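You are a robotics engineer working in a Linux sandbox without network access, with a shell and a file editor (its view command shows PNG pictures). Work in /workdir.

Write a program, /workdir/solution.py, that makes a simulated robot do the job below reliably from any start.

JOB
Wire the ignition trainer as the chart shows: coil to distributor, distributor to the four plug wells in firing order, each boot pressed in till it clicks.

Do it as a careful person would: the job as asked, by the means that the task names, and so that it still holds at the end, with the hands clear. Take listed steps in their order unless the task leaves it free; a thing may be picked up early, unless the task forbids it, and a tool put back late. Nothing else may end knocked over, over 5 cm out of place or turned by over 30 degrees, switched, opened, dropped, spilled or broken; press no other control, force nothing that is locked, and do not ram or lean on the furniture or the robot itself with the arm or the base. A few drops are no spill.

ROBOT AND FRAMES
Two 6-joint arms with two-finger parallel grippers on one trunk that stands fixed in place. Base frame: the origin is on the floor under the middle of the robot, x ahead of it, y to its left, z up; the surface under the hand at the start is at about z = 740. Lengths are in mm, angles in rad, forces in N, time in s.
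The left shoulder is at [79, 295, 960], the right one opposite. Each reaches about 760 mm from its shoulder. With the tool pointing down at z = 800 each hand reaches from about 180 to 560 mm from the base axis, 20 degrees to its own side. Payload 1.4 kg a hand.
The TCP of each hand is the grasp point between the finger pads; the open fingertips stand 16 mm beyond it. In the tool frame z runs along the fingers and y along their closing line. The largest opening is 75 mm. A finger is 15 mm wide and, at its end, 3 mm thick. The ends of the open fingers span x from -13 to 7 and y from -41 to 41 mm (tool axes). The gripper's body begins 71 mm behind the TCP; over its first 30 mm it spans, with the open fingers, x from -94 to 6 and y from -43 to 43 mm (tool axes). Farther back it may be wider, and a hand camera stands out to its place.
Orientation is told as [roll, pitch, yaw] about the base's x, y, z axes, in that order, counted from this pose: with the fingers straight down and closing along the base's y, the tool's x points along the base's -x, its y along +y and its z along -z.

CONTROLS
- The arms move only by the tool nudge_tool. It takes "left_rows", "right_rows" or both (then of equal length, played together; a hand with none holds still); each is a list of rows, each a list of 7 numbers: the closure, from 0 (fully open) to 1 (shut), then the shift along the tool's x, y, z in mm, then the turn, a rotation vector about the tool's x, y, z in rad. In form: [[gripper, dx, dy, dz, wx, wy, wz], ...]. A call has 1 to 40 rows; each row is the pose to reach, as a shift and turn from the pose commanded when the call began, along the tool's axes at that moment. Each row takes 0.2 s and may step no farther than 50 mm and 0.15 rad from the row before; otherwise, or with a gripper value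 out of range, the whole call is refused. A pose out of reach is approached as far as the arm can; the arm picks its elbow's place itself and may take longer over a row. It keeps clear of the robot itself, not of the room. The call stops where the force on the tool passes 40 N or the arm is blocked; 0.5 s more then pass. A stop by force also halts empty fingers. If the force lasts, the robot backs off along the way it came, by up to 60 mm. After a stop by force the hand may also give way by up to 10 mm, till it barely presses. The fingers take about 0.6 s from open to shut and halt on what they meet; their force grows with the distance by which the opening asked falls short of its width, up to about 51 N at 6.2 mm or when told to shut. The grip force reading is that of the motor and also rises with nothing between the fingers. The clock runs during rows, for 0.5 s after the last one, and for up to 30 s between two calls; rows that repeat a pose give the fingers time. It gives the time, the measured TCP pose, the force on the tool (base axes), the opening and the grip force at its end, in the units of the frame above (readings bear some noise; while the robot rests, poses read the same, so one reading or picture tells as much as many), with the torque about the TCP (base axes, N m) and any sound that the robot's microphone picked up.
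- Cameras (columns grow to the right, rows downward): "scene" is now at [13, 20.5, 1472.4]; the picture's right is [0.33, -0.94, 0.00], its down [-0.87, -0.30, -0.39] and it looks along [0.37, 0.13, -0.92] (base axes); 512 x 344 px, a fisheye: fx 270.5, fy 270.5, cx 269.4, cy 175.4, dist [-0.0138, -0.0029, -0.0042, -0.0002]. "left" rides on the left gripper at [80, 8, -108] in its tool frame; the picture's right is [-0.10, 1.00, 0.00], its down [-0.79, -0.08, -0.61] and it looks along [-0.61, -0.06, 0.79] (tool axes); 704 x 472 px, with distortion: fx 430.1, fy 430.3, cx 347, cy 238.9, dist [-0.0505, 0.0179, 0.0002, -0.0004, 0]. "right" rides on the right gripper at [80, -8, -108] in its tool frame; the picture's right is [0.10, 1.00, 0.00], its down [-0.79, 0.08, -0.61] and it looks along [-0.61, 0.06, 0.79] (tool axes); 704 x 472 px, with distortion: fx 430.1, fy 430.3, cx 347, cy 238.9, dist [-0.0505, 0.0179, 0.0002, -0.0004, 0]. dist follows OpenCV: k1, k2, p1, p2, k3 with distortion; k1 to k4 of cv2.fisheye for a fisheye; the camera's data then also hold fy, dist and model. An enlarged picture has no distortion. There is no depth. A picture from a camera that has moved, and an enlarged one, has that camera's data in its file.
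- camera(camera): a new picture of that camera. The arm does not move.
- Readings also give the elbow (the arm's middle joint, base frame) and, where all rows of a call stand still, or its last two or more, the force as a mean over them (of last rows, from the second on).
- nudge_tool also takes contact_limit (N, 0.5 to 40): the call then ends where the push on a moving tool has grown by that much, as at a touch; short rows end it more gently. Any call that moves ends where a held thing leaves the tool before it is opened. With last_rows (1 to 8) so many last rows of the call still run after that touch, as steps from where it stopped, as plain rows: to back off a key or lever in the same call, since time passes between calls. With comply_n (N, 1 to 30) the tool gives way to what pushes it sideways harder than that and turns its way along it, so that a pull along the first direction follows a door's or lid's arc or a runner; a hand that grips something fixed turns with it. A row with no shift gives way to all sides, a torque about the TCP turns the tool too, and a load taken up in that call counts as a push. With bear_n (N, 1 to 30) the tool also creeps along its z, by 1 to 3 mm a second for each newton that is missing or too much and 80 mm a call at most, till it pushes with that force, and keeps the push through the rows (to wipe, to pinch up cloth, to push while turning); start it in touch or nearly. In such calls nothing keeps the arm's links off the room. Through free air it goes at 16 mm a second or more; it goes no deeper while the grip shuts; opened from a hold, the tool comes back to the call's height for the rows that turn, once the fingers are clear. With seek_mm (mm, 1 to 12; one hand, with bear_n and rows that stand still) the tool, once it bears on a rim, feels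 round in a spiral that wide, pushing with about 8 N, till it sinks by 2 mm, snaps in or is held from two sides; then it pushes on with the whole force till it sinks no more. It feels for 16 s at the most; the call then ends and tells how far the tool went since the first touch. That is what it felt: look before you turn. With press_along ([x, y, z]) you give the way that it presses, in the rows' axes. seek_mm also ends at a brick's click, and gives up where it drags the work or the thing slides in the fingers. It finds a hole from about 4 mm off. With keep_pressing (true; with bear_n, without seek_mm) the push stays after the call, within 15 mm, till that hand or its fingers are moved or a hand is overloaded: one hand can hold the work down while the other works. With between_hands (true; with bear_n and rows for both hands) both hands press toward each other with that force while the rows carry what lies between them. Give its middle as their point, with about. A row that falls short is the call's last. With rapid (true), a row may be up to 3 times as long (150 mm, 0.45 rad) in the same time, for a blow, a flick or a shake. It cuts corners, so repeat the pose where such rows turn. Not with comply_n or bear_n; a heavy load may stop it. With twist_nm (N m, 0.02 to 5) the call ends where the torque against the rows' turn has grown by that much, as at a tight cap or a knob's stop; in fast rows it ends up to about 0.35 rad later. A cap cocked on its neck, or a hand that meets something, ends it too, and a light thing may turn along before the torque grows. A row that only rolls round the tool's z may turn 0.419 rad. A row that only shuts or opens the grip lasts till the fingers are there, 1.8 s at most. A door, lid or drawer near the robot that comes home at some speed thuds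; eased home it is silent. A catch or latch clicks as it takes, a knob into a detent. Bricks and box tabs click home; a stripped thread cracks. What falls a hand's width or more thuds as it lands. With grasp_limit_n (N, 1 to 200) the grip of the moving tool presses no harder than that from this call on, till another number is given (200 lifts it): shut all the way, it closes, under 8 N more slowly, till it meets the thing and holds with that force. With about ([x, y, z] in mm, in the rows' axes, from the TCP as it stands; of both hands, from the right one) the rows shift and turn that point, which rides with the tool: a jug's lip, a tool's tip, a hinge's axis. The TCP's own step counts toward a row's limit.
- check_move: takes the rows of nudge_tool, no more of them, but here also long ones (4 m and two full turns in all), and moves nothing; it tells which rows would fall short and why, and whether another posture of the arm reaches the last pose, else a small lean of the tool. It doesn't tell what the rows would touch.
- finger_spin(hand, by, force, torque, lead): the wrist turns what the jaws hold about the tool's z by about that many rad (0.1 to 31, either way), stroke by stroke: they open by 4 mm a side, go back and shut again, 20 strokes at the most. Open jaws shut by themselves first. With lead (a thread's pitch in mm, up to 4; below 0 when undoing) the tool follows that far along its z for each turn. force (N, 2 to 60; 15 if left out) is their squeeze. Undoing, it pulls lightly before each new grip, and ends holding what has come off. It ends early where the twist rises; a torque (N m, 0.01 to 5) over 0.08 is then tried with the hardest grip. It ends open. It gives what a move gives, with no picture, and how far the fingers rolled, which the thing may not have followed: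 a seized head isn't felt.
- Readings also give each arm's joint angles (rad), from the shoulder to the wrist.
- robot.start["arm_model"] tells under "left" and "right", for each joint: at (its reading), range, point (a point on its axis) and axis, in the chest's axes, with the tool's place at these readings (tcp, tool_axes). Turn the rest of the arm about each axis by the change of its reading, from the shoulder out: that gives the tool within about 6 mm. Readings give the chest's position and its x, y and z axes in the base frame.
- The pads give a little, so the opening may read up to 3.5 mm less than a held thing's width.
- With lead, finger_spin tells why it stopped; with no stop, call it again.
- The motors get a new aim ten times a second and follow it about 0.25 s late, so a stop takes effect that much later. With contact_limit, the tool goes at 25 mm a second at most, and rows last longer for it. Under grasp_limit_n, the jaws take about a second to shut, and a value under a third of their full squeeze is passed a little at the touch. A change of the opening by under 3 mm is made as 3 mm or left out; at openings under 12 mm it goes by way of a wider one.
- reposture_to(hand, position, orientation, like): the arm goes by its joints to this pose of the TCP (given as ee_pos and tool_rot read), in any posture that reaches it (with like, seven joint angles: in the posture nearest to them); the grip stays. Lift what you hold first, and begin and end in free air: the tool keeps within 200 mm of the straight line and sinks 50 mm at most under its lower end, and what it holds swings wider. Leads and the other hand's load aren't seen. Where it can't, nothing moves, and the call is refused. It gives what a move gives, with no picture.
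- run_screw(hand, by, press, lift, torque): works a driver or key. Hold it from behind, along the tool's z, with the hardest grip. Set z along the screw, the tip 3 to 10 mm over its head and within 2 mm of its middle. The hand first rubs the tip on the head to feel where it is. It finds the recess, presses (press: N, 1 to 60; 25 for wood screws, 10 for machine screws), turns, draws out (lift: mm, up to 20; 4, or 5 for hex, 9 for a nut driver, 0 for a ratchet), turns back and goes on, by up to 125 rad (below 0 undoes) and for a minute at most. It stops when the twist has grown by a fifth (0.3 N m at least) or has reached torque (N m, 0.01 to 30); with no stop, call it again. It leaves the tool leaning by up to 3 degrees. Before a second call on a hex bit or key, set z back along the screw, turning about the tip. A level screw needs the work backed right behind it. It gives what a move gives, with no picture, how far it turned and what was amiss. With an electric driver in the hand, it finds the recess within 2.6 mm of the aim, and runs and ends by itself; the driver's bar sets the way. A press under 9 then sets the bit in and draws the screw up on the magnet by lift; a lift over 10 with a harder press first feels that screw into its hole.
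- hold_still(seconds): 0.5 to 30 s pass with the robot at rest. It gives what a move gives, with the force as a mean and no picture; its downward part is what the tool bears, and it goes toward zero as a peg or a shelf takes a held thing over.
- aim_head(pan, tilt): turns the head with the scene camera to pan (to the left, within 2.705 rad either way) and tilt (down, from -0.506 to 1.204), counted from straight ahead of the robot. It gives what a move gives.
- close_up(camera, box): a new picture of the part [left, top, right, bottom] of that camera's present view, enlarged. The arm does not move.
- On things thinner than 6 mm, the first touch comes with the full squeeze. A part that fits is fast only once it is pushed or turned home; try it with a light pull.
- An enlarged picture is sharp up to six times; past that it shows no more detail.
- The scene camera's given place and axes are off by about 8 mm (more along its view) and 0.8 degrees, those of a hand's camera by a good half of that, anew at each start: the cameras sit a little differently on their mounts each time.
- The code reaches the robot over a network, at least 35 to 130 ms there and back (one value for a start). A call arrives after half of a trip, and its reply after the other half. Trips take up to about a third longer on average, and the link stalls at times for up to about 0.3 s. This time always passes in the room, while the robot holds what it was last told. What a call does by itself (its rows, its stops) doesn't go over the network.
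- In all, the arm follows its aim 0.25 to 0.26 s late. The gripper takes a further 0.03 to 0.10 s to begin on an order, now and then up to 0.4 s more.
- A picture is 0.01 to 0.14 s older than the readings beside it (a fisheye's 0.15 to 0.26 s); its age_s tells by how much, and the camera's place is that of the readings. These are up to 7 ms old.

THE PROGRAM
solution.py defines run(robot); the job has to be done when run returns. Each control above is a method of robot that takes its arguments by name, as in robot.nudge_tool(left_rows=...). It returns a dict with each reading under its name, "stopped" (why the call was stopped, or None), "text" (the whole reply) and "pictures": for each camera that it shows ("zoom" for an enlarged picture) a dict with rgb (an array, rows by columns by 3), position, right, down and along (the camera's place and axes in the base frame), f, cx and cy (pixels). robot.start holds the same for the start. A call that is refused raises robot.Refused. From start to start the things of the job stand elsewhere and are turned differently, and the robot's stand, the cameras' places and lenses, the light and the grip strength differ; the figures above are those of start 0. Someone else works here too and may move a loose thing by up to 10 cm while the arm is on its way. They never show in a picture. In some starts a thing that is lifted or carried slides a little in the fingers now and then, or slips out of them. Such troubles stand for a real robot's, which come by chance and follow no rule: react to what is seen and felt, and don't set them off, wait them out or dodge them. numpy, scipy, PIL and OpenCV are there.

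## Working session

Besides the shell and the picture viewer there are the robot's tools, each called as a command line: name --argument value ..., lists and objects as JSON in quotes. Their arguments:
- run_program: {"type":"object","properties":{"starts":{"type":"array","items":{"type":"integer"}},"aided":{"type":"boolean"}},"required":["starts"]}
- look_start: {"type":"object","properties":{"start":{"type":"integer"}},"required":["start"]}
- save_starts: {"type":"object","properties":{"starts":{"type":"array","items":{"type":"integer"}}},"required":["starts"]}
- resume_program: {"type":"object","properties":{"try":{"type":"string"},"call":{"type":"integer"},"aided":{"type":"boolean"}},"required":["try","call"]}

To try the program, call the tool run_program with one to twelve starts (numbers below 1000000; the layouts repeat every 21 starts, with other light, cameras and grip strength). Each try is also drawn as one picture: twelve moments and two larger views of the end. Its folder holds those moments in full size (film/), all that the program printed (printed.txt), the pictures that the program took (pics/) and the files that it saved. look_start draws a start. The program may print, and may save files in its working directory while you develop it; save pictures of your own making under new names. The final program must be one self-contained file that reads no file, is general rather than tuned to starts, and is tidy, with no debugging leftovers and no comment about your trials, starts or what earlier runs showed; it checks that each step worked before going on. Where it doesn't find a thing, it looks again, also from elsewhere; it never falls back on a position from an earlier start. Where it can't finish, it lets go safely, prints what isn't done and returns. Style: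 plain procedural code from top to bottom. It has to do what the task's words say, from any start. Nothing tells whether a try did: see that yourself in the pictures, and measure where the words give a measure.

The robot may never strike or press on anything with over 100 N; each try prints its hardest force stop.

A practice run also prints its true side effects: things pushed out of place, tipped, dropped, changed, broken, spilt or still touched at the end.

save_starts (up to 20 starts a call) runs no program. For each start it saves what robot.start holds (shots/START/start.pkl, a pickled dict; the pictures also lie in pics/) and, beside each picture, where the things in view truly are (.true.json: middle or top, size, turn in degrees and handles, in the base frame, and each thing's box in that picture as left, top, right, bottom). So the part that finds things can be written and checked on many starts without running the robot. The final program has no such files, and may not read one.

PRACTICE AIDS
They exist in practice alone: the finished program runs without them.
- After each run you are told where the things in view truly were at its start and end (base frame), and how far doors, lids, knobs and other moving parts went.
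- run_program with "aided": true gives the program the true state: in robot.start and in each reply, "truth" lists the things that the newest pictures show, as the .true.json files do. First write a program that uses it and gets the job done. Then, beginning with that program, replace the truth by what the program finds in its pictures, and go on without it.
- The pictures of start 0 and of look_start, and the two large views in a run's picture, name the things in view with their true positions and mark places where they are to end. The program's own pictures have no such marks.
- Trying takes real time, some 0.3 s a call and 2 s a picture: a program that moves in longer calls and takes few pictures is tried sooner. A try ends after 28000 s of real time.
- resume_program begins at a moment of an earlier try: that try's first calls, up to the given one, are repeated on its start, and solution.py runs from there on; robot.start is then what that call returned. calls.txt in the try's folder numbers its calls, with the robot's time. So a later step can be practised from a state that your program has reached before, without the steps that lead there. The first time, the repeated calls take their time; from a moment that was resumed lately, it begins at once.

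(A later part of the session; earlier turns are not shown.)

View /workdir/v/scenes0.png

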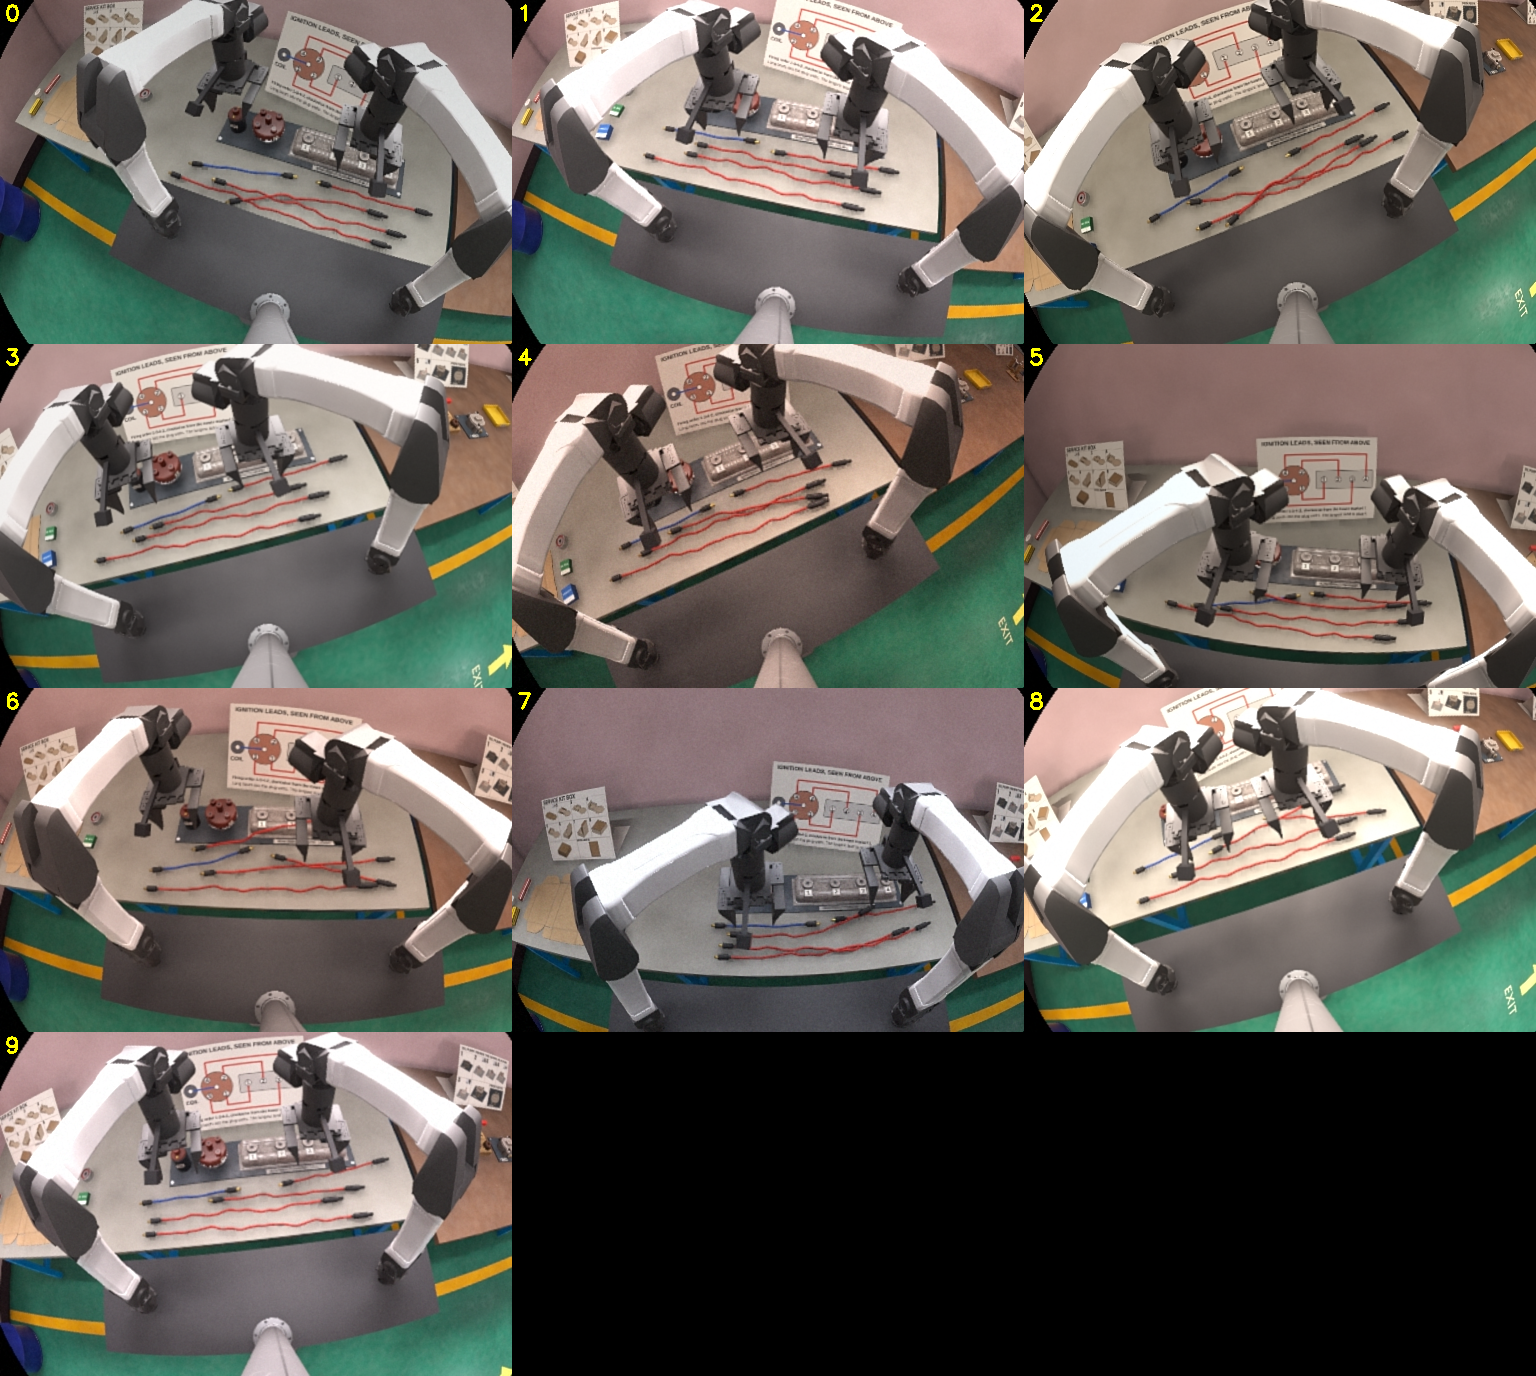

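View /workdir/v/scenes1.png

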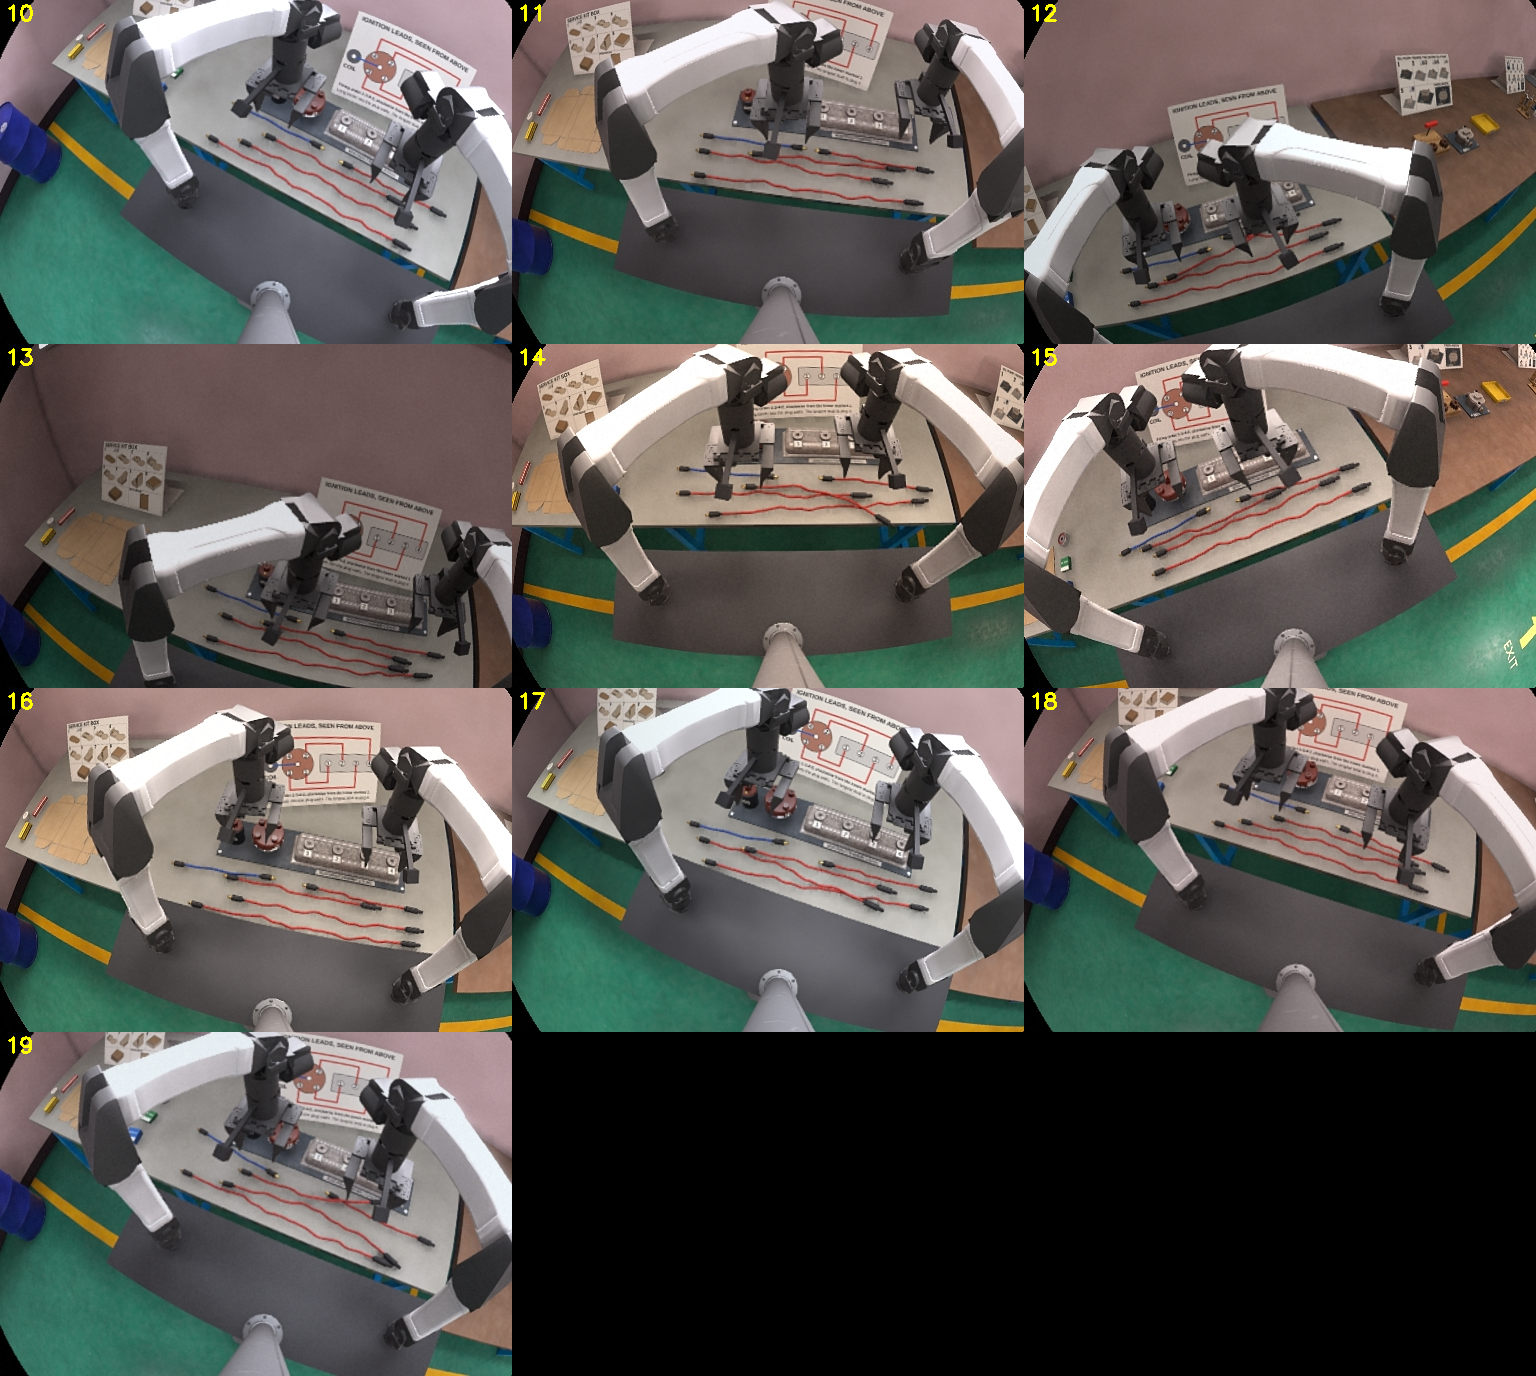

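```bash
cd /workdir; cat > solution.py <<'E'
import numpy as np, cv2, pickle
from scipy.spatial.transform import Rotation as Rot
R0=np.diag([-1.,1,-1])
def pose(r,h):
    return np.array(r[h+'_ee_pos'],float), Rot.from_euler('xyz',r[h+'_tool_rot']).as_matrix()@R0
def rows(p0,Ra,p1,Rb,g):
    d=Ra.T@(p1-p0); w=Rot.from_matrix(Ra.T@Rb).as_rotvec()
    n=int(max(1,np.ceil(np.linalg.norm(d)/40),np.ceil(np.linalg.norm(w)/0.12)))
    return [[g,*(d*(i+1)/n),*(w*(i+1)/n)] for i in range(n)]
def run(robot):
    r=robot.start
    print([m for m in dir(robot) if not m.startswith('_')])
    print(r.get('truth'))
    for h,s in (('left',1),('right',-1)):
        p,R=pose(r,h)
        r=robot.nudge_tool(**{h+'_rows':rows(p,R,np.array([200,s*520,1000.]),Rot.from_euler('z',s*0.3).as_matrix()@R0,0)})
        print(r['text'], list(r['pictures']))
    r=robot.aim_head(pan=0,tilt=0.95)
    print(r['text'], list(r['pictures']))
    r=robot.camera(camera='scene')
    print(r['text'], list(r['pictures']))
    print(r.get('truth'))
    r=robot.close_up(camera='scene',box=[190,60,340,170])
    print(r['text'], {k:{a:(b if a!='rgb' else b.shape) for a,b in v.items()} for k,v in r['pictures'].items()})
    r=robot.close_up(camera='scene',box=[190,150,370,250])
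    r=robot.close_up(camera='scene',box=[200,160,280,220])
    r=robot.close_up(camera='scene',box=[140,200,280,290])
    r=robot.close_up(camera='scene',box=[290,200,430,290])
    print(r['text'], {k:{a:(b if a!='rgb' else b.shape) for a,b in v.items()} for k,v in r['pictures'].items()})
E
```

```text
(no output)
```

run_program --starts '[0]' --aided true

```text
start 0: the program ran to its end; ended at 7 s after 9 calls; force stops 0; side effects: none; picture: runs/003_start0/film.png
truly, at the start (base frame, mm): blue coil lead middle [303.0, 210.0, 745.0]; short boot middle [275.0, 355.0, 749.0], turned 11.0 degrees; short boot middle [331.0, 65.0, 749.0], turned -170.0 degrees; shortest red lead middle [343.0, -200.0, 745.0]; short boot middle [338.0, -33.0, 749.0], turned 3.0 degrees; long boot middle [350.0, -378.0, 749.0], turned -178.0 degrees; short red lead middle [272.0, 0.0, 747.0]; short boot middle [202.0, 198.0, 749.0], turned 13.0 degrees; long boot middle [298.0, -220.0, 749.0], turned -180.0 degrees; long red lead middle [251.0, -10.0, 744.0]; short boot middle [246.0, 262.0, 749.0], turned 2.0 degrees; long boot middle [255.0, -293.0, 749.0], turned -179.0 degrees; longest red lead middle [216.0, 82.0, 744.0]; short boot middle [220.0, 404.0, 749.0], turned 144.0 degrees; long boot middle [212.0, -251.0, 749.0], turned -1.0 degrees; wiring chart middle [676.0, 24.0, 873.0], turned -102.0 degrees
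truly, at the end (base frame, mm): blue coil lead middle [303.0, 210.0, 745.0]; short boot middle [275.0, 355.0, 749.0], turned 11.0 degrees; short boot middle [331.0, 65.0, 749.0], turned -170.0 degrees; shortest red lead middle [343.0, -200.0, 745.0]; short boot middle [338.0, -33.0, 749.0], turned 3.0 degrees; long boot middle [350.0, -378.0, 749.0], turned -178.0 degrees; short red lead middle [272.0, 0.0, 747.0]; short boot middle [202.0, 198.0, 749.0], turned 13.0 degrees; long boot middle [298.0, -220.0, 749.0], turned -180.0 degrees; long red lead middle [251.0, -10.0, 744.0]; short boot middle [246.0, 262.0, 749.0], turned 2.0 degrees; long boot middle [255.0, -293.0, 749.0], turned -179.0 degrees; longest red lead middle [216.0, 82.0, 744.0]; short boot middle [220.0, 404.0, 749.0], turned 144.0 degrees; long boot middle [212.0, -251.0, 749.0], turned -1.0 degrees; thermostat carton middle [275.0, 685.0, 754.0], turned -84.0 degrees
 'short boot', 'centre': [338.0, -33.0, 749.0], 'size': [18.0, 18.0, 43.0], 'yaw': 3.0, 'tilt': 90, 'foot_top_z': [740.0, 758.0]}, {'name': 'long boot', 'centre': [350.0, -378.0, 749.0], 'size': [18.0, 18.0, 64.0], 'yaw': -178.0, 'tilt': 90, 'foot_top_z': [740.0, 758.0]}, {'name': 'short red lead', 'centre': [272.0, 0.0, 747.0], 'corners': [[213.0, 173.0, 751.0], [298.0, -182.0, 749.0], [298.0, -182.0, 749.0], [213.0, 173.0, 751.0]], 'top_z': 751.0}, {'name': 'short boot', 'centre': [202.0, 198.0, 749.0], 'size': [18.0, 18.0, 43.0], 'yaw': 13.0, 'tilt': 86, 'foot_top_z': [737.0, 762.0]}, {'name': 'long boot', 'centre': [298.0, -220.0, 749.0], 'size': [18.0, 18.0, 64.0], 'yaw': -180.0, 'tilt': 90, 'foot_top_z': [738.0, 760.0]}, {'name': 'long red lead', 'centre': [251.0, -10.0, 744.0], 'corners': [[246.0, 235.0, 749.0], [255.0, -255.0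, 749.0], [255.0, -255.0, 749.0], [246.0, 235.0, 749.0]], 'top_z': 749.0}, {'name': 'short boot', 'centre': [246.0, 262.0, 749.0], 'size': [18.0, 18.0, 43.0], 'yaw': 2.0, 'tilt': 90, 'foot_top_z': [740.0, 758.0]}, {'name': 'long boot', 'centre': [255.0, -293.0, 749.0], 'size': [18.0, 18.0, 64.0], 'yaw': -179.0, 'tilt': 90, 'foot_top_z': [740.0, 758.0]}, {'name': 'longest red lead', 'centre': [216.0, 82.0, 744.0], 'corners': [[220.0, 377.0, 749.0], [212.0, -213.0, 749.0], [212.0, -213.0, 749.0], [220.0, 377.0, 749.0]], 'top_z': 749.0}, {'name': 'short boot', 'centre': [220.0, 404.0, 749.0], 'size': [18.0, 18.0, 43.0], 'yaw': 144.0, 'tilt': 90, 'foot_top_z': [740.0, 758.0]}, {'name': 'long boot', 'centre': [212.0, -251.0, 749.0], 'size': [18.0, 18.0, 64.0], 'yaw': -1.0, 'tilt': 90, 'foot_top_z': [740.0, 758.0]}, {'name': 'thermostat carton', 'centre': [275.0, 685.0, 754.0], 'size': [54.0, 54.0, 28.0], 'yaw': -84.0, 'tilt': 0, 'foot_top_z': [740.0, 768.0]}]
3.10 times; it has an f, cx and cy of its own {'zoom': {'position': array([ 3.2800e+01, -1.0000e-01,  1.4878e+03]), 'right': array([-9.e-04, -1.e+00,  0.e+00]), 'down': array([-8.134e-01,  8.000e-04, -5.817e-01]), 'along': array([ 5.817e-01, -5.000e-04, -8.134e-01]), 'f': 838.1, 'cx': 271.9, 'cy': 461.9, 'age_s': 0.239, 'rgb': (512, 512, 3)}}
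2.87 times; it has an f, cx and cy of its own {'zoom': {'position': array([ 3.2800e+01, -1.0000e-01,  1.4878e+03]), 'right': array([-0.001, -1.   ,  0.   ]), 'down': array([-8.134e-01,  8.000e-04, -5.817e-01]), 'along': array([ 5.817e-01, -6.000e-04, -8.134e-01]), 'f': 775.1, 'cx': -59.7, 'cy': 16.4, 'age_s': 0.247, 'rgb': (512, 512, 3)}}
```

```bash
cd /workdir/runs/003_start0; ls -R . | head -60; cat calls.txt; cut -c1-400 printed.txt
```

```text
.:
calls.txt
film
film.png
pics
printed.txt
solution.py

./film:
00_0s.png
01_0s.png
02_5s.png
03_5s.png
04_5s.png
05_5s.png
06_6s.png
07_6s.png
08_6s.png
09_6s.png
10_7s.png
11_7s.png

./pics:
000_left.json
000_left.png
000_right.json
000_right.png
000_scene.json
000_scene.png
005_scene.json
005_scene.png
006_zoom.json
006_zoom.png
007_zoom.json
007_zoom.png
008_zoom.json
008_zoom.png
009_zoom.json
009_zoom.png
010_zoom.json
010_zoom.png
1 2.2 s nudge_tool
2 5.1 s nudge_tool
3 6.4 s aim_head
4 6.5 s camera
5 6.5 s close_up
6 6.6 s close_up
7 6.6 s close_up
8 6.7 s close_up
9 6.7 s close_up
['Refused', 'start']
[{'name': 'blue coil lead', 'centre': [303.0, 210.0, 745.0], 'corners': [[280.0, 328.0, 749.0], [326.0, 92.0, 749.0], [326.0, 92.0, 749.0], [280.0, 328.0, 749.0]], 'top_z': 749.0}, {'name': 'short boot', 'centre': [275.0, 355.0, 749.0], 'size': [18.0, 18.0, 43.0], 'yaw': 11.0, 'tilt': 90, 'foot_top_z': [739.0, 758.0]}, {'name': 'short boot', 'centre': [331.0, 65.0, 749.0], 'size': [18.0, 18.0, 43.
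time: 2.2
left_ee_pos: [198.1, 515.2, 999.9]
left_tool_rot: [0.007, 0.005, 0.303]
left_contact_force: [-2.9, -4.8, -3.2]
left_moment: [0.09, -0.01, 0.08]
left_gripper_width: 75.1
left_finger_force: 0.2
left_joint angles: [-0.899, 0.073, 0.0, 1.672, 1.398, 1.58, -0.595]
left_elbow: [83.9, 331.1, 1223.0]
right_ee_pos: [265.5, -69.6, 1023.8]
right_tool_rot: [0.0, -0.01, 0.005]
right_contact_force: [-1.8, -0.3, -0.3]
right_moment: [0.02, 0.02, -0.02]
right_gripper_width: 75.1
right_finger_force: 0.1
right_joint angles: [0.75, 0.271, 0.0, 1.34, 1.524, 1.578, 0.745]
right_elbow: [125.9, -238.0, 1214.0]
left joints allow a turn about the tool's z of: [1.396, -2.793]
chest position: [0.0, -0.2, 959.9]
chest axes: [[1.0, 0.0, 0.0], [0.0, 1.0, 0.0], [0.0, 0.0, 1.0]]
head pan, tilt: [0.335, 1.168] []
time: 5.1
left_ee_pos: [198.2, 516.4, 1000.0]
left_tool_rot: [0.009, 0.005, 0.305]
left_contact_force: [-0.7, -2.5, -0.6]
left_moment: [0.02, 0.05, 0.04]
left_gripper_width: 75.1
left_finger_force: 0.0
left_joint angles: [-0.901, 0.075, 0.0, 1.669, 1.396, 1.58, -0.595]
left_elbow: [84.9, 331.0, 1223.1]
right_ee_pos: [195.4, -517.5, 999.0]
right_tool_rot: [-0.003, 0.009, -0.304]
right_contact_force: [-3.6, 5.4, -3.1]
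right_moment: [0.01, 0.04, -0.08]
right_gripper_width: 75.1
right_finger_force: 0.1
right_joint angles: [-0.911, 0.079, 0.0, 1.67, 1.398, 1.578, -0.607]
right_elbow: [84.9, -331.8, 1223.0]
right joints allow a turn about the tool's z of: [2.793, -1.396]
chest position: [0.0, -0.2, 959.9]
chest axes: [[1.0, 0.0, 0.0], [0.0, 1.0, 0.0], [0.0, 0.0, 1.0]]
head pan, tilt: [0.335, 1.168] []
time: 6.4
left_ee_pos: [198.1, 516.5, 1000.0]
left_tool_rot: [0.009, 0.004, 0.307]
left_contact_force: [-0.9, -2.2, -1.8]
left_moment: [0.05, 0.06, 0.05]
left_gripper_width: 75.1
left_finger_force: 0.1
left_joint angles: [-0.902, 0.075, 0.0, 1.669, 1.396, 1.58, -0.595]
left_elbow: [84.9, 331.0, 1223.1]
right_ee_pos: [195.6, -518.3, 998.8]
right_tool_rot: [-0.004, 0.009, -0.305]
right_contact_force: [-2.3, 2.9, -1.6]
right_moment: [-0.02, 0.01, -0.04]
right_gripper_width: 75.1
right_finger_force: 0.1
right_joint angles: [-0.913, 0.08, 0.0, 1.67, 1.396, 1.578, -0.607]
right_elbow: [84.9, -331.8, 1223.0]
chest position: [0.0, -0.2, 959.9]
chest axes: [[1.0, 0.0, 0.0], [0.0, 1.0, 0.0], [0.0, 0.0, 1.0]]
head pan, tilt: [0.0, 0.949] []
taken ['scene']
[{'name': 'blue coil lead', 'centre': [303.0, 210.0, 745.0], 'corners': [[280.0, 328.0, 749.0], [326.0, 92.0, 749.0], [326.0, 92.0, 749.0], [280.0, 328.0, 749.0]], 'top_z': 749.0}, {'name': 'short boot', 'centre': [275.0, 355.0, 749.0], 'size': [18.0, 18.0, 43.0], 'yaw': 11.0, 'tilt': 90, 'foot_top_z': [739.0, 758.0]}, {'name': 'short boot', 'centre': [331.0, 65.0, 749.0], 'size': [18.0, 18.0, 43.
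3.10 times; it has an f, cx and cy of its own {'zoom': {'position': array([ 3.2800e+01, -1.0000e-01,  1.4878e+03]), 'right': array([-9.e-04, -1.e+00,  0.e+00]), 'down': array([-8.134e-01,  8.000e-04, -5.817e-01]), 'along': array([ 5.817e-01, -5.000e-04, -8.134e-01]), 'f': 838.1, 'cx': 271.9, 'cy': 461.9, 'age_s': 0.239, 'rgb': (512, 512, 3)}}
2.87 times; it has an f, cx and cy of its own {'zoom': {'position': array([ 3.2800e+01, -1.0000e-01,  1.4878e+03]), 'right': array([-0.001, -1.   ,  0.   ]), 'down': array([-8.134e-01,  8.000e-04, -5.817e-01]), 'along': array([ 5.817e-01, -6.000e-04, -8.134e-01]), 'f': 775.1, 'cx': -59.7, 'cy': 16.4, 'age_s': 0.247, 'rgb': (512, 512, 3)}}
```

```bash
cd /workdir; cat > mont.py <<'E'
import sys,cv2,numpy as np
# usage: mont.py out cols width files...
out,cols,w=sys.argv[1],int(sys.argv[2]),int(sys.argv[3])
ims=[]
for f in sys.argv[4:]:
    im=cv2.imread(f)
    im=cv2.resize(im,(w,int(im.shape[0]*w/im.shape[1])),interpolation=cv2.INTER_AREA)
    cv2.putText(im,f.split('/')[-1][:-4],(4,16),0,0.5,(0,255,255),1)
    ims.append(im)
H=max(i.shape[0] for i in ims)
ims=[np.pad(i,((0,H-i.shape[0]),(0,0),(0,0))) for i in ims]
while len(ims)%cols: ims.append(ims[0]*0)
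cv2.imwrite(out,np.vstack([np.hstack(ims[i:i+cols]) for i in range(0,len(ims),cols)]))
E
python3 mont.py v/m.png 3 512 runs/003_start0/pics/005_scene.png runs/003_start0/pics/*zoom.png
```

```text
(no output)
```

View /workdir/v/m.png

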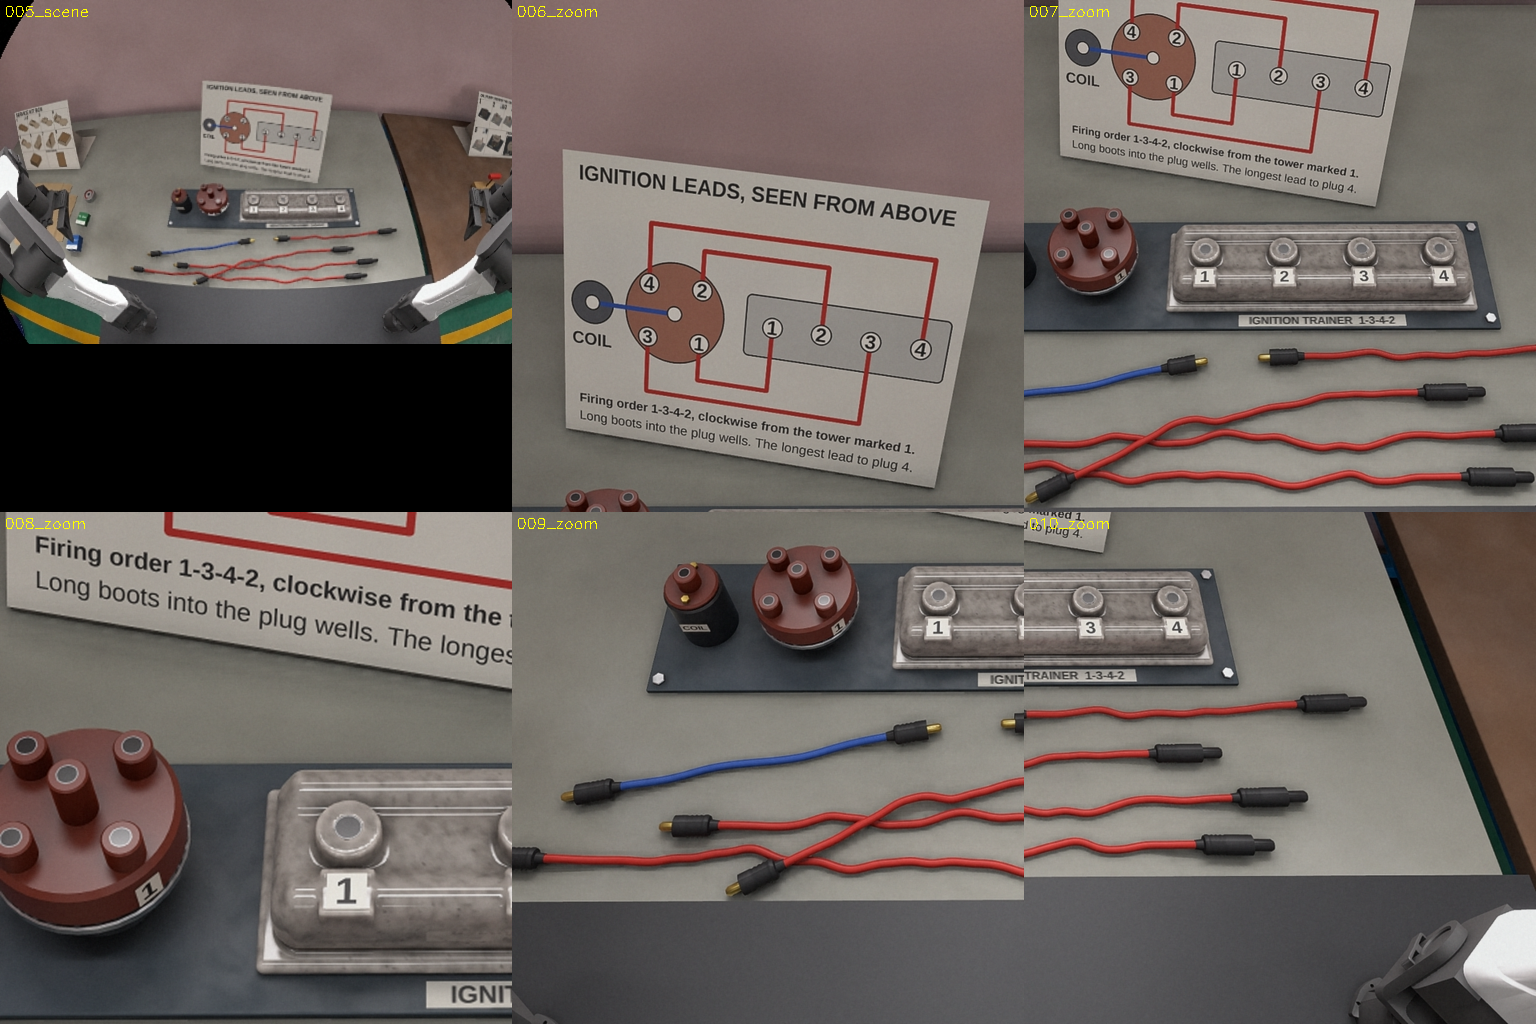

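```bash
cd /workdir
cat > lib.py <<'E'
import numpy as np, cv2, pickle, json
from scipy.spatial.transform import Rotation as Rot
R0=np.diag([-1.,1,-1])
def unit(v):
    v=np.asarray(v,float); return v/np.linalg.norm(v,axis=-1,keepdims=True)
def rotv(w): return Rot.from_rotvec(w).as_matrix()
def logr(R): return Rot.from_matrix(R).as_rotvec()
def pose(r,h):
    return np.array(r[h+'_ee_pos'],float), Rot.from_euler('xyz',r[h+'_tool_rot']).as_matrix()@R0
def fk(m,q):
    R=np.eye(3); t=np.zeros(3); pts=[]
    for i in range(7):
        p=np.array(m['point'][i]); pts.append(R@p+t)
        if i==2: continue
        Q=rotv(unit(m['axis'][i])*(q[i]-m['at'][i]))
        t=t+R@(p-Q@p); R=R@Q
    return R@np.array(m['tcp'])+t+[0,0,960], R@np.array(m['tool_axes']).T, np.array(pts)+[0,0,960]
def rows(p0,Ra,p1,Rb,g,step=40,astep=0.12):
    d=Ra.T@(p1-p0); w=logr(Ra.T@Rb)
    n=int(max(1,np.ceil(np.linalg.norm(d)/step),np.ceil(np.linalg.norm(w)/astep)))
    return [[float(g),*map(float,d*(i+1)/n),*map(float,w*(i+1)/n)] for i in range(n)]
def tool(az,tilt):
    """tool pointing toward azimuth az, tilted from vertical by tilt, camera underneath"""
    return rotv([0,0,az])@rotv([0,-tilt,0])@R0
def loadpic(path):
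    d=json.load(open(path[:-4]+'.json')); d={k:(np.array(v) if isinstance(v,list) else v) for k,v in d.items()}
    d['rgb']=cv2.imread(path)[...,::-1].copy(); return d
def axes(c): return np.array([c['right'],c['down'],c['along']],float)
def project(c,P):
    q=(np.asarray(P,float)-c['position'])@axes(c).T
    x,y=q[...,0]/q[...,2],q[...,1]/q[...,2]
    m=c.get('model'); r2=x*x+y*y
    if m=='fisheye':
        k=c['dist']; r=np.sqrt(r2)+1e-12; t=np.arctan(r); s=t*(1+k[0]*t**2+k[1]*t**4+k[2]*t**6+k[3]*t**8)/r
        x,y=x*s,y*s
    elif m=='radial':
        k=c['dist']; s=1+k[0]*r2+k[1]*r2**2+k[4]*r2**3
        x,y=x*s+2*k[2]*x*y+k[3]*(r2+2*x*x),y*s+k[2]*(r2+2*y*y)+2*k[3]*x*y
    return np.stack([c['f']*x+c['cx'],c.get('fy',c['f'])*y+c['cy']],-1)
def ray(c,uv):
    uv=np.asarray(uv,float); sh=uv.shape[:-1]; p=uv.reshape(-1,1,2)
    K=np.array([[c['f'],0,c['cx']],[0,c.get('fy',c['f']),c['cy']],[0,0,1]])
    m=c.get('model')
    if m=='fisheye': n=cv2.fisheye.undistortPoints(p,K,np.array(c['dist'],float))
    else: n=cv2.undistortPoints(p,K,np.array(c['dist'],float) if m else None)
    n=np.concatenate([n.reshape(-1,2),np.ones((len(p),1))],1)
    return unit(n@axes(c)).reshape(*sh,3)
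def onplane(c,uv,z):
    d=ray(c,uv); return c['position']+d*((z-c['position'][2])/d[...,2:])
E
python3 - <<'E'
from lib import *
for s in (0,1,2):
  st=pickle.load(open(f'shots/{s}/start.pkl','rb'))
  for h in ('left','right'):
    m=st['arm_model'][h]
    p,R,pts=fk(m,[0,0,0,np.pi/2,0,np.pi/2,0])
    print(h,np.round(p,1),np.round(R,3).tolist(),np.round(pts,1).tolist())
st=pickle.load(open(f'shots/0/start.pkl','rb'))
p,R,_=fk(st['arm_model']['left'],[-0.902, 0.075, 0.0, 1.669, 1.396, 1.58, -0.595]);print(p,Rot.from_matrix(R@R0).as_euler('xyz'))
p,R,_=fk(st['arm_model']['right'],[-0.913, 0.08, 0.0, 1.67, 1.396, 1.578, -0.607]);print(p,Rot.from_matrix(R@R0).as_euler('xyz'))
for s in range(20):
  st=pickle.load(open(f'shots/{s}/start.pkl','rb'))
  out=[]
  for h in ('left','right'):
    p,R=pose(st,h); c=st['pictures'][h]
    out.append((np.round(R.T@(c['position']-p),1).tolist(),round(c['f']),c['rgb'].shape[:2]))
  c=st['pictures']['scene']
  print(s,out,round(c['f']),c['rgb'].shape[:2],st['chest position'])
E
```

```text
left [ 565.3  300.  1240. ] [[0.0, -0.0, 1.0], [0.0, 1.0, 0.0], [-1.0, -0.0, 0.0]] [[60.0, 300.0, 919.1], [80.0, 299.9, 960.0], [80.0, 299.9, 960.0], [80.0, 299.9, 1224.0], [325.0, 300.0, 1284.0], [398.9, 300.0, 1323.5], [434.3, 300.0, 1283.9]]
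right [ 565.3 -300.  1240. ] [[0.0, -0.0, 1.0], [-0.0, 1.0, 0.0], [-1.0, -0.0, 0.0]] [[60.0, -300.0, 919.1], [80.0, -300.0, 960.0], [80.0, -300.0, 960.0], [80.0, -300.0, 1224.0], [325.0, -299.9, 1284.0], [399.0, -300.0, 1323.4], [434.3, -300.0, 1284.0]]
left [ 565.3  300.  1240. ] [[0.0, 0.0, 1.0], [0.0, 1.0, -0.0], [-1.0, -0.0, 0.0]] [[60.0, 300.0, 919.1], [80.0, 300.0, 960.0], [80.0, 300.0, 960.0], [79.9, 300.0, 1224.0], [325.0, 300.0, 1284.0], [399.0, 300.0, 1323.5], [434.3, 300.0, 1284.0]]
right [ 565.4 -300.  1240. ] [[-0.0, -0.0, 1.0], [-0.0, 1.0, 0.0], [-1.0, -0.0, -0.0]] [[60.0, -300.0, 919.1], [80.0, -300.0, 960.0], [80.0, -300.0, 960.0], [80.0, -300.0, 1224.0], [325.0, -300.0, 1284.0], [399.0, -300.0, 1323.6], [434.3, -300.1, 1284.1]]
left [ 565.3  300.  1240. ] [[0.0, 0.0, 1.0], [0.0, 1.0, -0.0], [-1.0, 0.0, 0.0]] [[60.0, 300.0, 919.1], [80.0, 300.0, 960.0], [80.0, 300.0, 960.0], [80.0, 300.0, 1223.9], [325.1, 300.0, 1284.0], [399.0, 300.0, 1323.4], [434.4, 300.0, 1283.9]]
right [ 565.2 -300.  1239.9] [[-0.0, -0.0, 1.0], [-0.0, 1.0, 0.0], [-1.0, -0.0, -0.0]] [[60.0, -300.0, 919.1], [80.0, -299.9, 960.0], [80.0, -299.9, 960.0], [80.0, -299.9, 1224.0], [325.0, -299.9, 1283.9], [399.0, -300.0, 1323.4], [434.3, -300.0, 1283.9]]
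[ 197.83368402  516.62552307 1000.04111195] [0.0085958  0.00380099 0.30707928]
[ 195.49370437 -518.36004599  998.60808956] [-0.0033883   0.00764942 -0.30593221]
0 [([80.8, 7.9, -107.9], 430, (472, 704)), ([80.3, -6.9, -108.3], 430, (472, 704))] 270 (344, 512) [0.0, -0.2, 959.9]
1 [([80.4, 7.4, -107.8], 430, (472, 704)), ([79.3, -6.9, -106.9], 430, (472, 704))] 270 (344, 512) [-0.0, 0.0, 960.1]
2 [([80.1, 8.6, -107.7], 430, (472, 704)), ([79.3, -7.2, -108.5], 430, (472, 704))] 270 (344, 512) [0.0, 0.1, 960.1]
3 [([79.6, 8.4, -107.9], 430, (472, 704)), ([79.0, -7.5, -108.5], 430, (472, 704))] 270 (344, 512) [0.1, -0.2, 959.9]
4 [([79.3, 7.3, -107.8], 430, (472, 704)), ([79.7, -8.7, -108.4], 430, (472, 704))] 270 (344, 512) [0.0, 0.2, 959.9]
5 [([80.4, 8.2, -107.5], 430, (472, 704)), ([79.6, -7.2, -108.4], 430, (472, 704))] 270 (344, 512) [-0.1, 0.2, 959.8]
6 [([79.7, 8.7, -108.0], 430, (472, 704)), ([79.0, -7.2, -108.5], 430, (472, 704))] 270 (344, 512) [0.0, -0.0, 960.1]
7 [([78.8, 7.7, -107.8], 430, (472, 704)), ([79.2, -8.8, -108.7], 430, (472, 704))] 270 (344, 512) [0.1, -0.1, 960.0]
8 [([79.1, 8.0, -107.7], 430, (472, 704)), ([79.3, -8.2, -108.4], 430, (472, 704))] 270 (344, 512) [-0.1, 0.1, 959.9]
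9 [([80.0, 8.0, -107.8], 430, (472, 704)), ([79.5, -7.0, -108.1], 430, (472, 704))] 270 (344, 512) [0.1, 0.1, 959.9]
10 [([79.4, 6.7, -108.0], 430, (472, 704)), ([80.4, -8.4, -108.5], 430, (472, 704))] 270 (344, 512) [0.0, 0.1, 960.0]
11 [([80.3, 7.1, -107.9], 430, (472, 704)), ([80.5, -7.4, -108.4], 430, (472, 704))] 270 (344, 512) [-0.0, 0.1, 960.1]
12 [([79.2, 7.7, -107.7], 430, (472, 704)), ([79.1, -8.4, -108.3], 430, (472, 704))] 270 (344, 512) [-0.1, 0.0, 960.0]
13 [([79.9, 8.5, -108.1], 430, (472, 704)), ([79.0, -6.9, -108.2], 430, (472, 704))] 270 (344, 512) [0.0, -0.1, 959.9]
14 [([79.5, 8.0, -107.9], 430, (472, 704)), ([79.2, -8.4, -108.0], 430, (472, 704))] 270 (344, 512) [-0.2, 0.1, 960.0]
15 [([79.9, 8.6, -107.6], 430, (472, 704)), ([79.0, -7.3, -108.4], 430, (472, 704))] 270 (344, 512) [0.0, -0.1, 959.8]
16 [([80.8, 7.8, -107.8], 430, (472, 704)), ([79.9, -7.1, -108.7], 430, (472, 704))] 270 (344, 512) [0.1, -0.1, 960.1]
17 [([79.9, 8.3, -108.1], 430, (472, 704)), ([79.2, -7.0, -108.2], 430, (472, 704))] 270 (344, 512) [0.0, 0.0, 960.0]
18 [([80.2, 7.8, -107.9], 430, (472, 704)), ([79.5, -7.2, -108.4], 430, (472, 704))] 270 (344, 512) [-0.0, 0.1, 960.1]
19 [([80.5, 7.4, -107.7], 430, (472, 704)), ([80.4, -7.7, -108.1], 430, (472, 704))] 270 (344, 512) [-0.0, 0.1, 960.1]
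```

```bash
cd /workdir; cat >> lib.py <<'E'
SIDE={'left':1,'right':-1}
LO=np.array([-2.583,-1.535,0.035,-1.535,0.035,-2.059]); HI=np.array([3.019,2.059,3.054,1.535,3.106,2.059])
def ik(h,p,R):
    """joint angles (6) and margin (rad) for stacked poses"""
    s=SIDE[h]; p=np.asarray(p,float); z=R[...,2]; x=R[...,0]
    W=p-166.3*z-44*x-[60,300*s,960]
    az=np.arctan2(W[...,1],W[...,0]); r=np.hypot(W[...,0],W[...,1])-20
    u=np.stack([np.cos(az),np.sin(az),0*az],-1); v=np.stack([-np.sin(az),np.cos(az),0*az],-1)
    zu,zv=(z*u).sum(-1),(z*v).sum(-1)
    e5=np.arctan2(z[...,2],zu); e5=np.where(e5>np.pi/2,e5-2*np.pi,e5)
    yaw=np.arcsin(np.clip(zv,-1,1))
    n=-np.sin(e5)[...,None]*u+np.cos(e5)[...,None]*[0,0,1]
    roll=np.arctan2((n*R[...,1]).sum(-1),-(n*x).sum(-1))
    a,b=r-74*np.cos(e5),W[...,2]-74*np.sin(e5)
    d=np.hypot(a,b); L1,L2=264.,252.24
    c1=np.arccos(np.clip((L1*L1+d*d-L2*L2)/(2*L1*d),-1,1)); c2=np.arccos(np.clip((L2*L2+d*d-L1*L1)/(2*L2*d),-1,1))
    e1=np.arctan2(b,a)+c1; e2=np.arctan2(b,a)-c2-0.2402
    q=np.stack([-s*az,np.pi/2-e1,e1-e2,e2-e5,np.pi/2+s*yaw,-s*roll],-1)
    m=np.minimum(np.minimum(q-LO,HI-q).min(-1),(L1+L2-d)/200)
    return q,m
def frame(a,th,up=(0,0,1)):
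    """tool axes holding a boot with axis a at angle th from tool z toward tool x, tool on the 'up' side"""
    a=unit(a); u=np.asarray(up,float); u=unit(u-(u*a).sum(-1,keepdims=True)*a)
    z=np.cos(th)*a-abs(np.sin(th))*u; x=np.sin(th)*a+np.sign(np.sin(th))*np.cos(th)*u
    return np.stack([x,np.cross(z,x),z],-1)
E
python3 - <<'E'
from lib import *
st=pickle.load(open(f'shots/0/start.pkl','rb'))
rng=np.random.default_rng(0)
for h in ('left','right'):
  for k in range(3):
    q=np.array([0.2,0.5,1.5,0.8,1.57,0])+rng.uniform(-.6,.6,6)
    p,R,_=fk(st['arm_model'][h],np.insert(q,2,0)); print(np.round(ik(h,p,R)[0]-q,3))
# feasibility of pickups
for th in (60,-55,90,-90):
  n=0;bad=[]
  for s in range(20):
    T=json.load(open(f'shots/{s}/pics/000_scene.true.json'))['things']
    for i,t in enumerate(T):
      if 'lead' in t['name']:
        for b in T[i+1:i+3]:
          if 'boot' not in b['name']: continue
          c=np.array(b['centre']); e=min(t['corners'],key=lambda e:np.linalg.norm(c-e)); a=unit(c-e)
          R=frame(a,np.radians(th)); p=np.array(e)+a*20+[0,0,7]
          ms=[float(ik(h,p,R)[1]) for h in ('left','right')]
          n+=1
          if max(ms)<0.05: bad.append((s,t['name'][:9],b['name'][:5],c[:2].astype(int).tolist(),np.round(ms,2).tolist()))
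  print(th,n,len(bad)); 
  if abs(th)<90:
    for b in bad[:25]: print('   ',b)
E
```

```text
[-0. -0.  0. -0. -0.  0.]
[ 0.  0. -0.  0.  0.  0.]
[-0. -0.  0.  0.  0. -0.]
[ 0.    -0.     0.001 -0.    -0.    -0.   ]
[ 0. -0. -0.  0. -0.  0.]
[ 0. -0.  0. -0. -0. -0.]
60 200 19
    (0, 'blue coil', 'short', [331, 65], [-0.18, -0.23])
    (0, 'shortest ', 'short', [338, -33], [-0.23, 0.01])
    (2, 'blue coil', 'short', [341, 19], [-0.26, -0.19])
    (3, 'blue coil', 'short', [378, 48], [-0.07, -0.29])
    (4, 'shortest ', 'short', [387, -67], [-0.42, 0.05])
    (5, 'blue coil', 'short', [381, 26], [-0.33, -0.14])
    (5, 'shortest ', 'short', [394, -42], [-0.34, 0.02])
    (6, 'blue coil', 'short', [400, 90], [-0.29, -0.37])
    (6, 'shortest ', 'short', [377, -1], [-0.15, -0.34])
    (7, 'longest r', 'long ', [342, -489], [-0.97, -0.02])
    (8, 'shortest ', 'short', [442, -76], [-0.48, -0.15])
    (10, 'shortest ', 'short', [384, -9], [-0.21, 0.01])
    (11, 'blue coil', 'short', [372, 4], [-0.07, -0.21])
    (12, 'shortest ', 'short', [458, 29], [-0.1, -0.39])
    (15, 'shortest ', 'short', [385, -18], [-0.21, -0.1])
    (16, 'shortest ', 'short', [330, -27], [-0.22, -0.11])
    (17, 'shortest ', 'short', [323, -13], [-0.24, -0.03])
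    (18, 'shortest ', 'short', [418, 2], [-0.23, -0.07])
    (19, 'shortest ', 'short', [383, -31], [-0.23, -0.12])
-55 200 11
    (4, 'short red', 'long ', [274, -279], [0.02, -0.24])
    (5, 'blue coil', 'short', [311, 312], [-0.01, -0.19])
    (6, 'shortest ', 'long ', [298, -338], [-0.23, 0.03])
    (6, 'short red', 'short', [400, 244], [-0.13, -0.17])
    (12, 'short red', 'short', [376, 239], [-0.08, -0.01])
    (13, 'short red', 'long ', [324, -301], [-0.1, -0.02])
    (13, 'long red ', 'long ', [295, -293], [0.02, -0.01])
    (14, 'short red', 'long ', [274, -311], [-0.23, -0.32])
    (15, 'long red ', 'short', [321, 274], [0.04, 0.02])
    (15, 'longest r', 'short', [268, 293], [0.04, 0.05])
    (17, 'longest r', 'short', [207, 314], [0.01, 0.04])
90 200 15
-90 200 8
```

```bash
cd /workdir; cat > dev.py <<'E'
from lib import *
class Bot:
    def __init__(s,robot):
        s.robot=robot; s.r=robot.start; s.g={h:1-s.r[h+'_gripper_width']/75 if s.r[h+'_finger_force']<5 else 1 for h in SIDE}; s.log=[]
        s.g={h:float(np.clip(v,0,1)) for h,v in s.g.items()}
    def call(s,name,**k):
        r=getattr(s.robot,name)(**k)
        if 'left_ee_pos' in r: s.r=r
        s.log.append((name,k,{a:b for a,b in r.items() if a!='pictures'}))
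        return r
    def say(s,h,tag=''):
        r=s.r; ex=[l for l in r['text'].split('\n') if not l.startswith(('left','right','chest','head','time'))]
        print(tag,r['time'],h,r[h+'_ee_pos'],np.round(np.degrees(r[h+'_tool_rot']),1),'F',r[h+'_contact_force'],'w',r[h+'_gripper_width'],r[h+'_finger_force'],r['stopped'],ex)
    def move(s,h,p,R=None,g=None,step=40,astep=0.12,hold=0,**k):
        p0,Ra=pose(s.r,h)
        if g is not None: s.g[h]=g
        rw=rows(p0,Ra,np.array(p,float),Ra if R is None else R,s.g[h],step,astep)
        rw+=[rw[-1]]*hold
        return s.call('nudge_tool',**{h+'_rows':rw},**k)
    def shift(s,h,d,**k):
        return s.move(h,pose(s.r,h)[0]+d,**k)
    def grip(s,h,g,**k):
        s.g[h]=g; return s.call('nudge_tool',**{h+'_rows':[[g,0,0,0,0,0,0]]*3},**k)
    def pic(s,cam): return s.call('camera',camera=cam)['pictures'][cam]
    def zoom(s,cam,uv,half):
        return s.call('close_up',camera=cam,box=[int(uv[0]-half),int(uv[1]-half),int(uv[0]+half),int(uv[1]+half)])['pictures']['zoom']
    def save(s): pickle.dump(s.log,open('log.pkl','wb'))
E
cat > solution.py <<'E'
import sys; sys.path.insert(0,'/workdir')
from dev import *
def run(robot):
    b=Bot(robot)
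    b.move('left',[200,520,1000],tool(0.3,0)); b.move('right',[200,-520,1000],tool(-0.3,0))
    b.call('aim_head',pan=0,tilt=0.95)
    c=b.pic('scene')
    for P in ([500,210,800],[500,50,780],[500,-130,780]):
        b.zoom('scene',project(c,P),42)
    for p,R in (([400,300,930],tool(-0.5,0.3)),([430,120,930],tool(-0.3,0.2)),([420,230,880],tool(-0.3,0.9))):
        b.move('left',p,R); b.say('left'); b.pic('left')
    # side view of the hand
    z=unit([0,-1,0]); y=unit(c['position']-[400,0,1050.]); 
    for sg in (1,-1):
        R=np.stack([np.cross(sg*y,z),sg*y,z],-1); print(ik('left',[400,0,1050.],R))
    R=np.stack([np.cross(y,z),y,z],-1)
    b.move('left',[400,100,1050],tool(-0.8,0.5))
    b.move('left',[400,0,1050.],R,g=0.76); b.say('left')
    c=b.pic('scene'); b.zoom('scene',project(c,[400,100,1050.]),70);b.zoom('scene',project(c,[400,30,1050.]),42); b.pic('left')
    R=R@rotv([0,0,1.57]); print(ik('left',[400,0,1050.],R))
    b.move('left',[400,0,1050.],R); b.say('left')
    c=b.pic('scene'); b.zoom('scene',project(c,[400,100,1050.]),70);b.zoom('scene',project(c,[400,30,1050.]),42)
    b.save()
E
```

```text
(no output)
```

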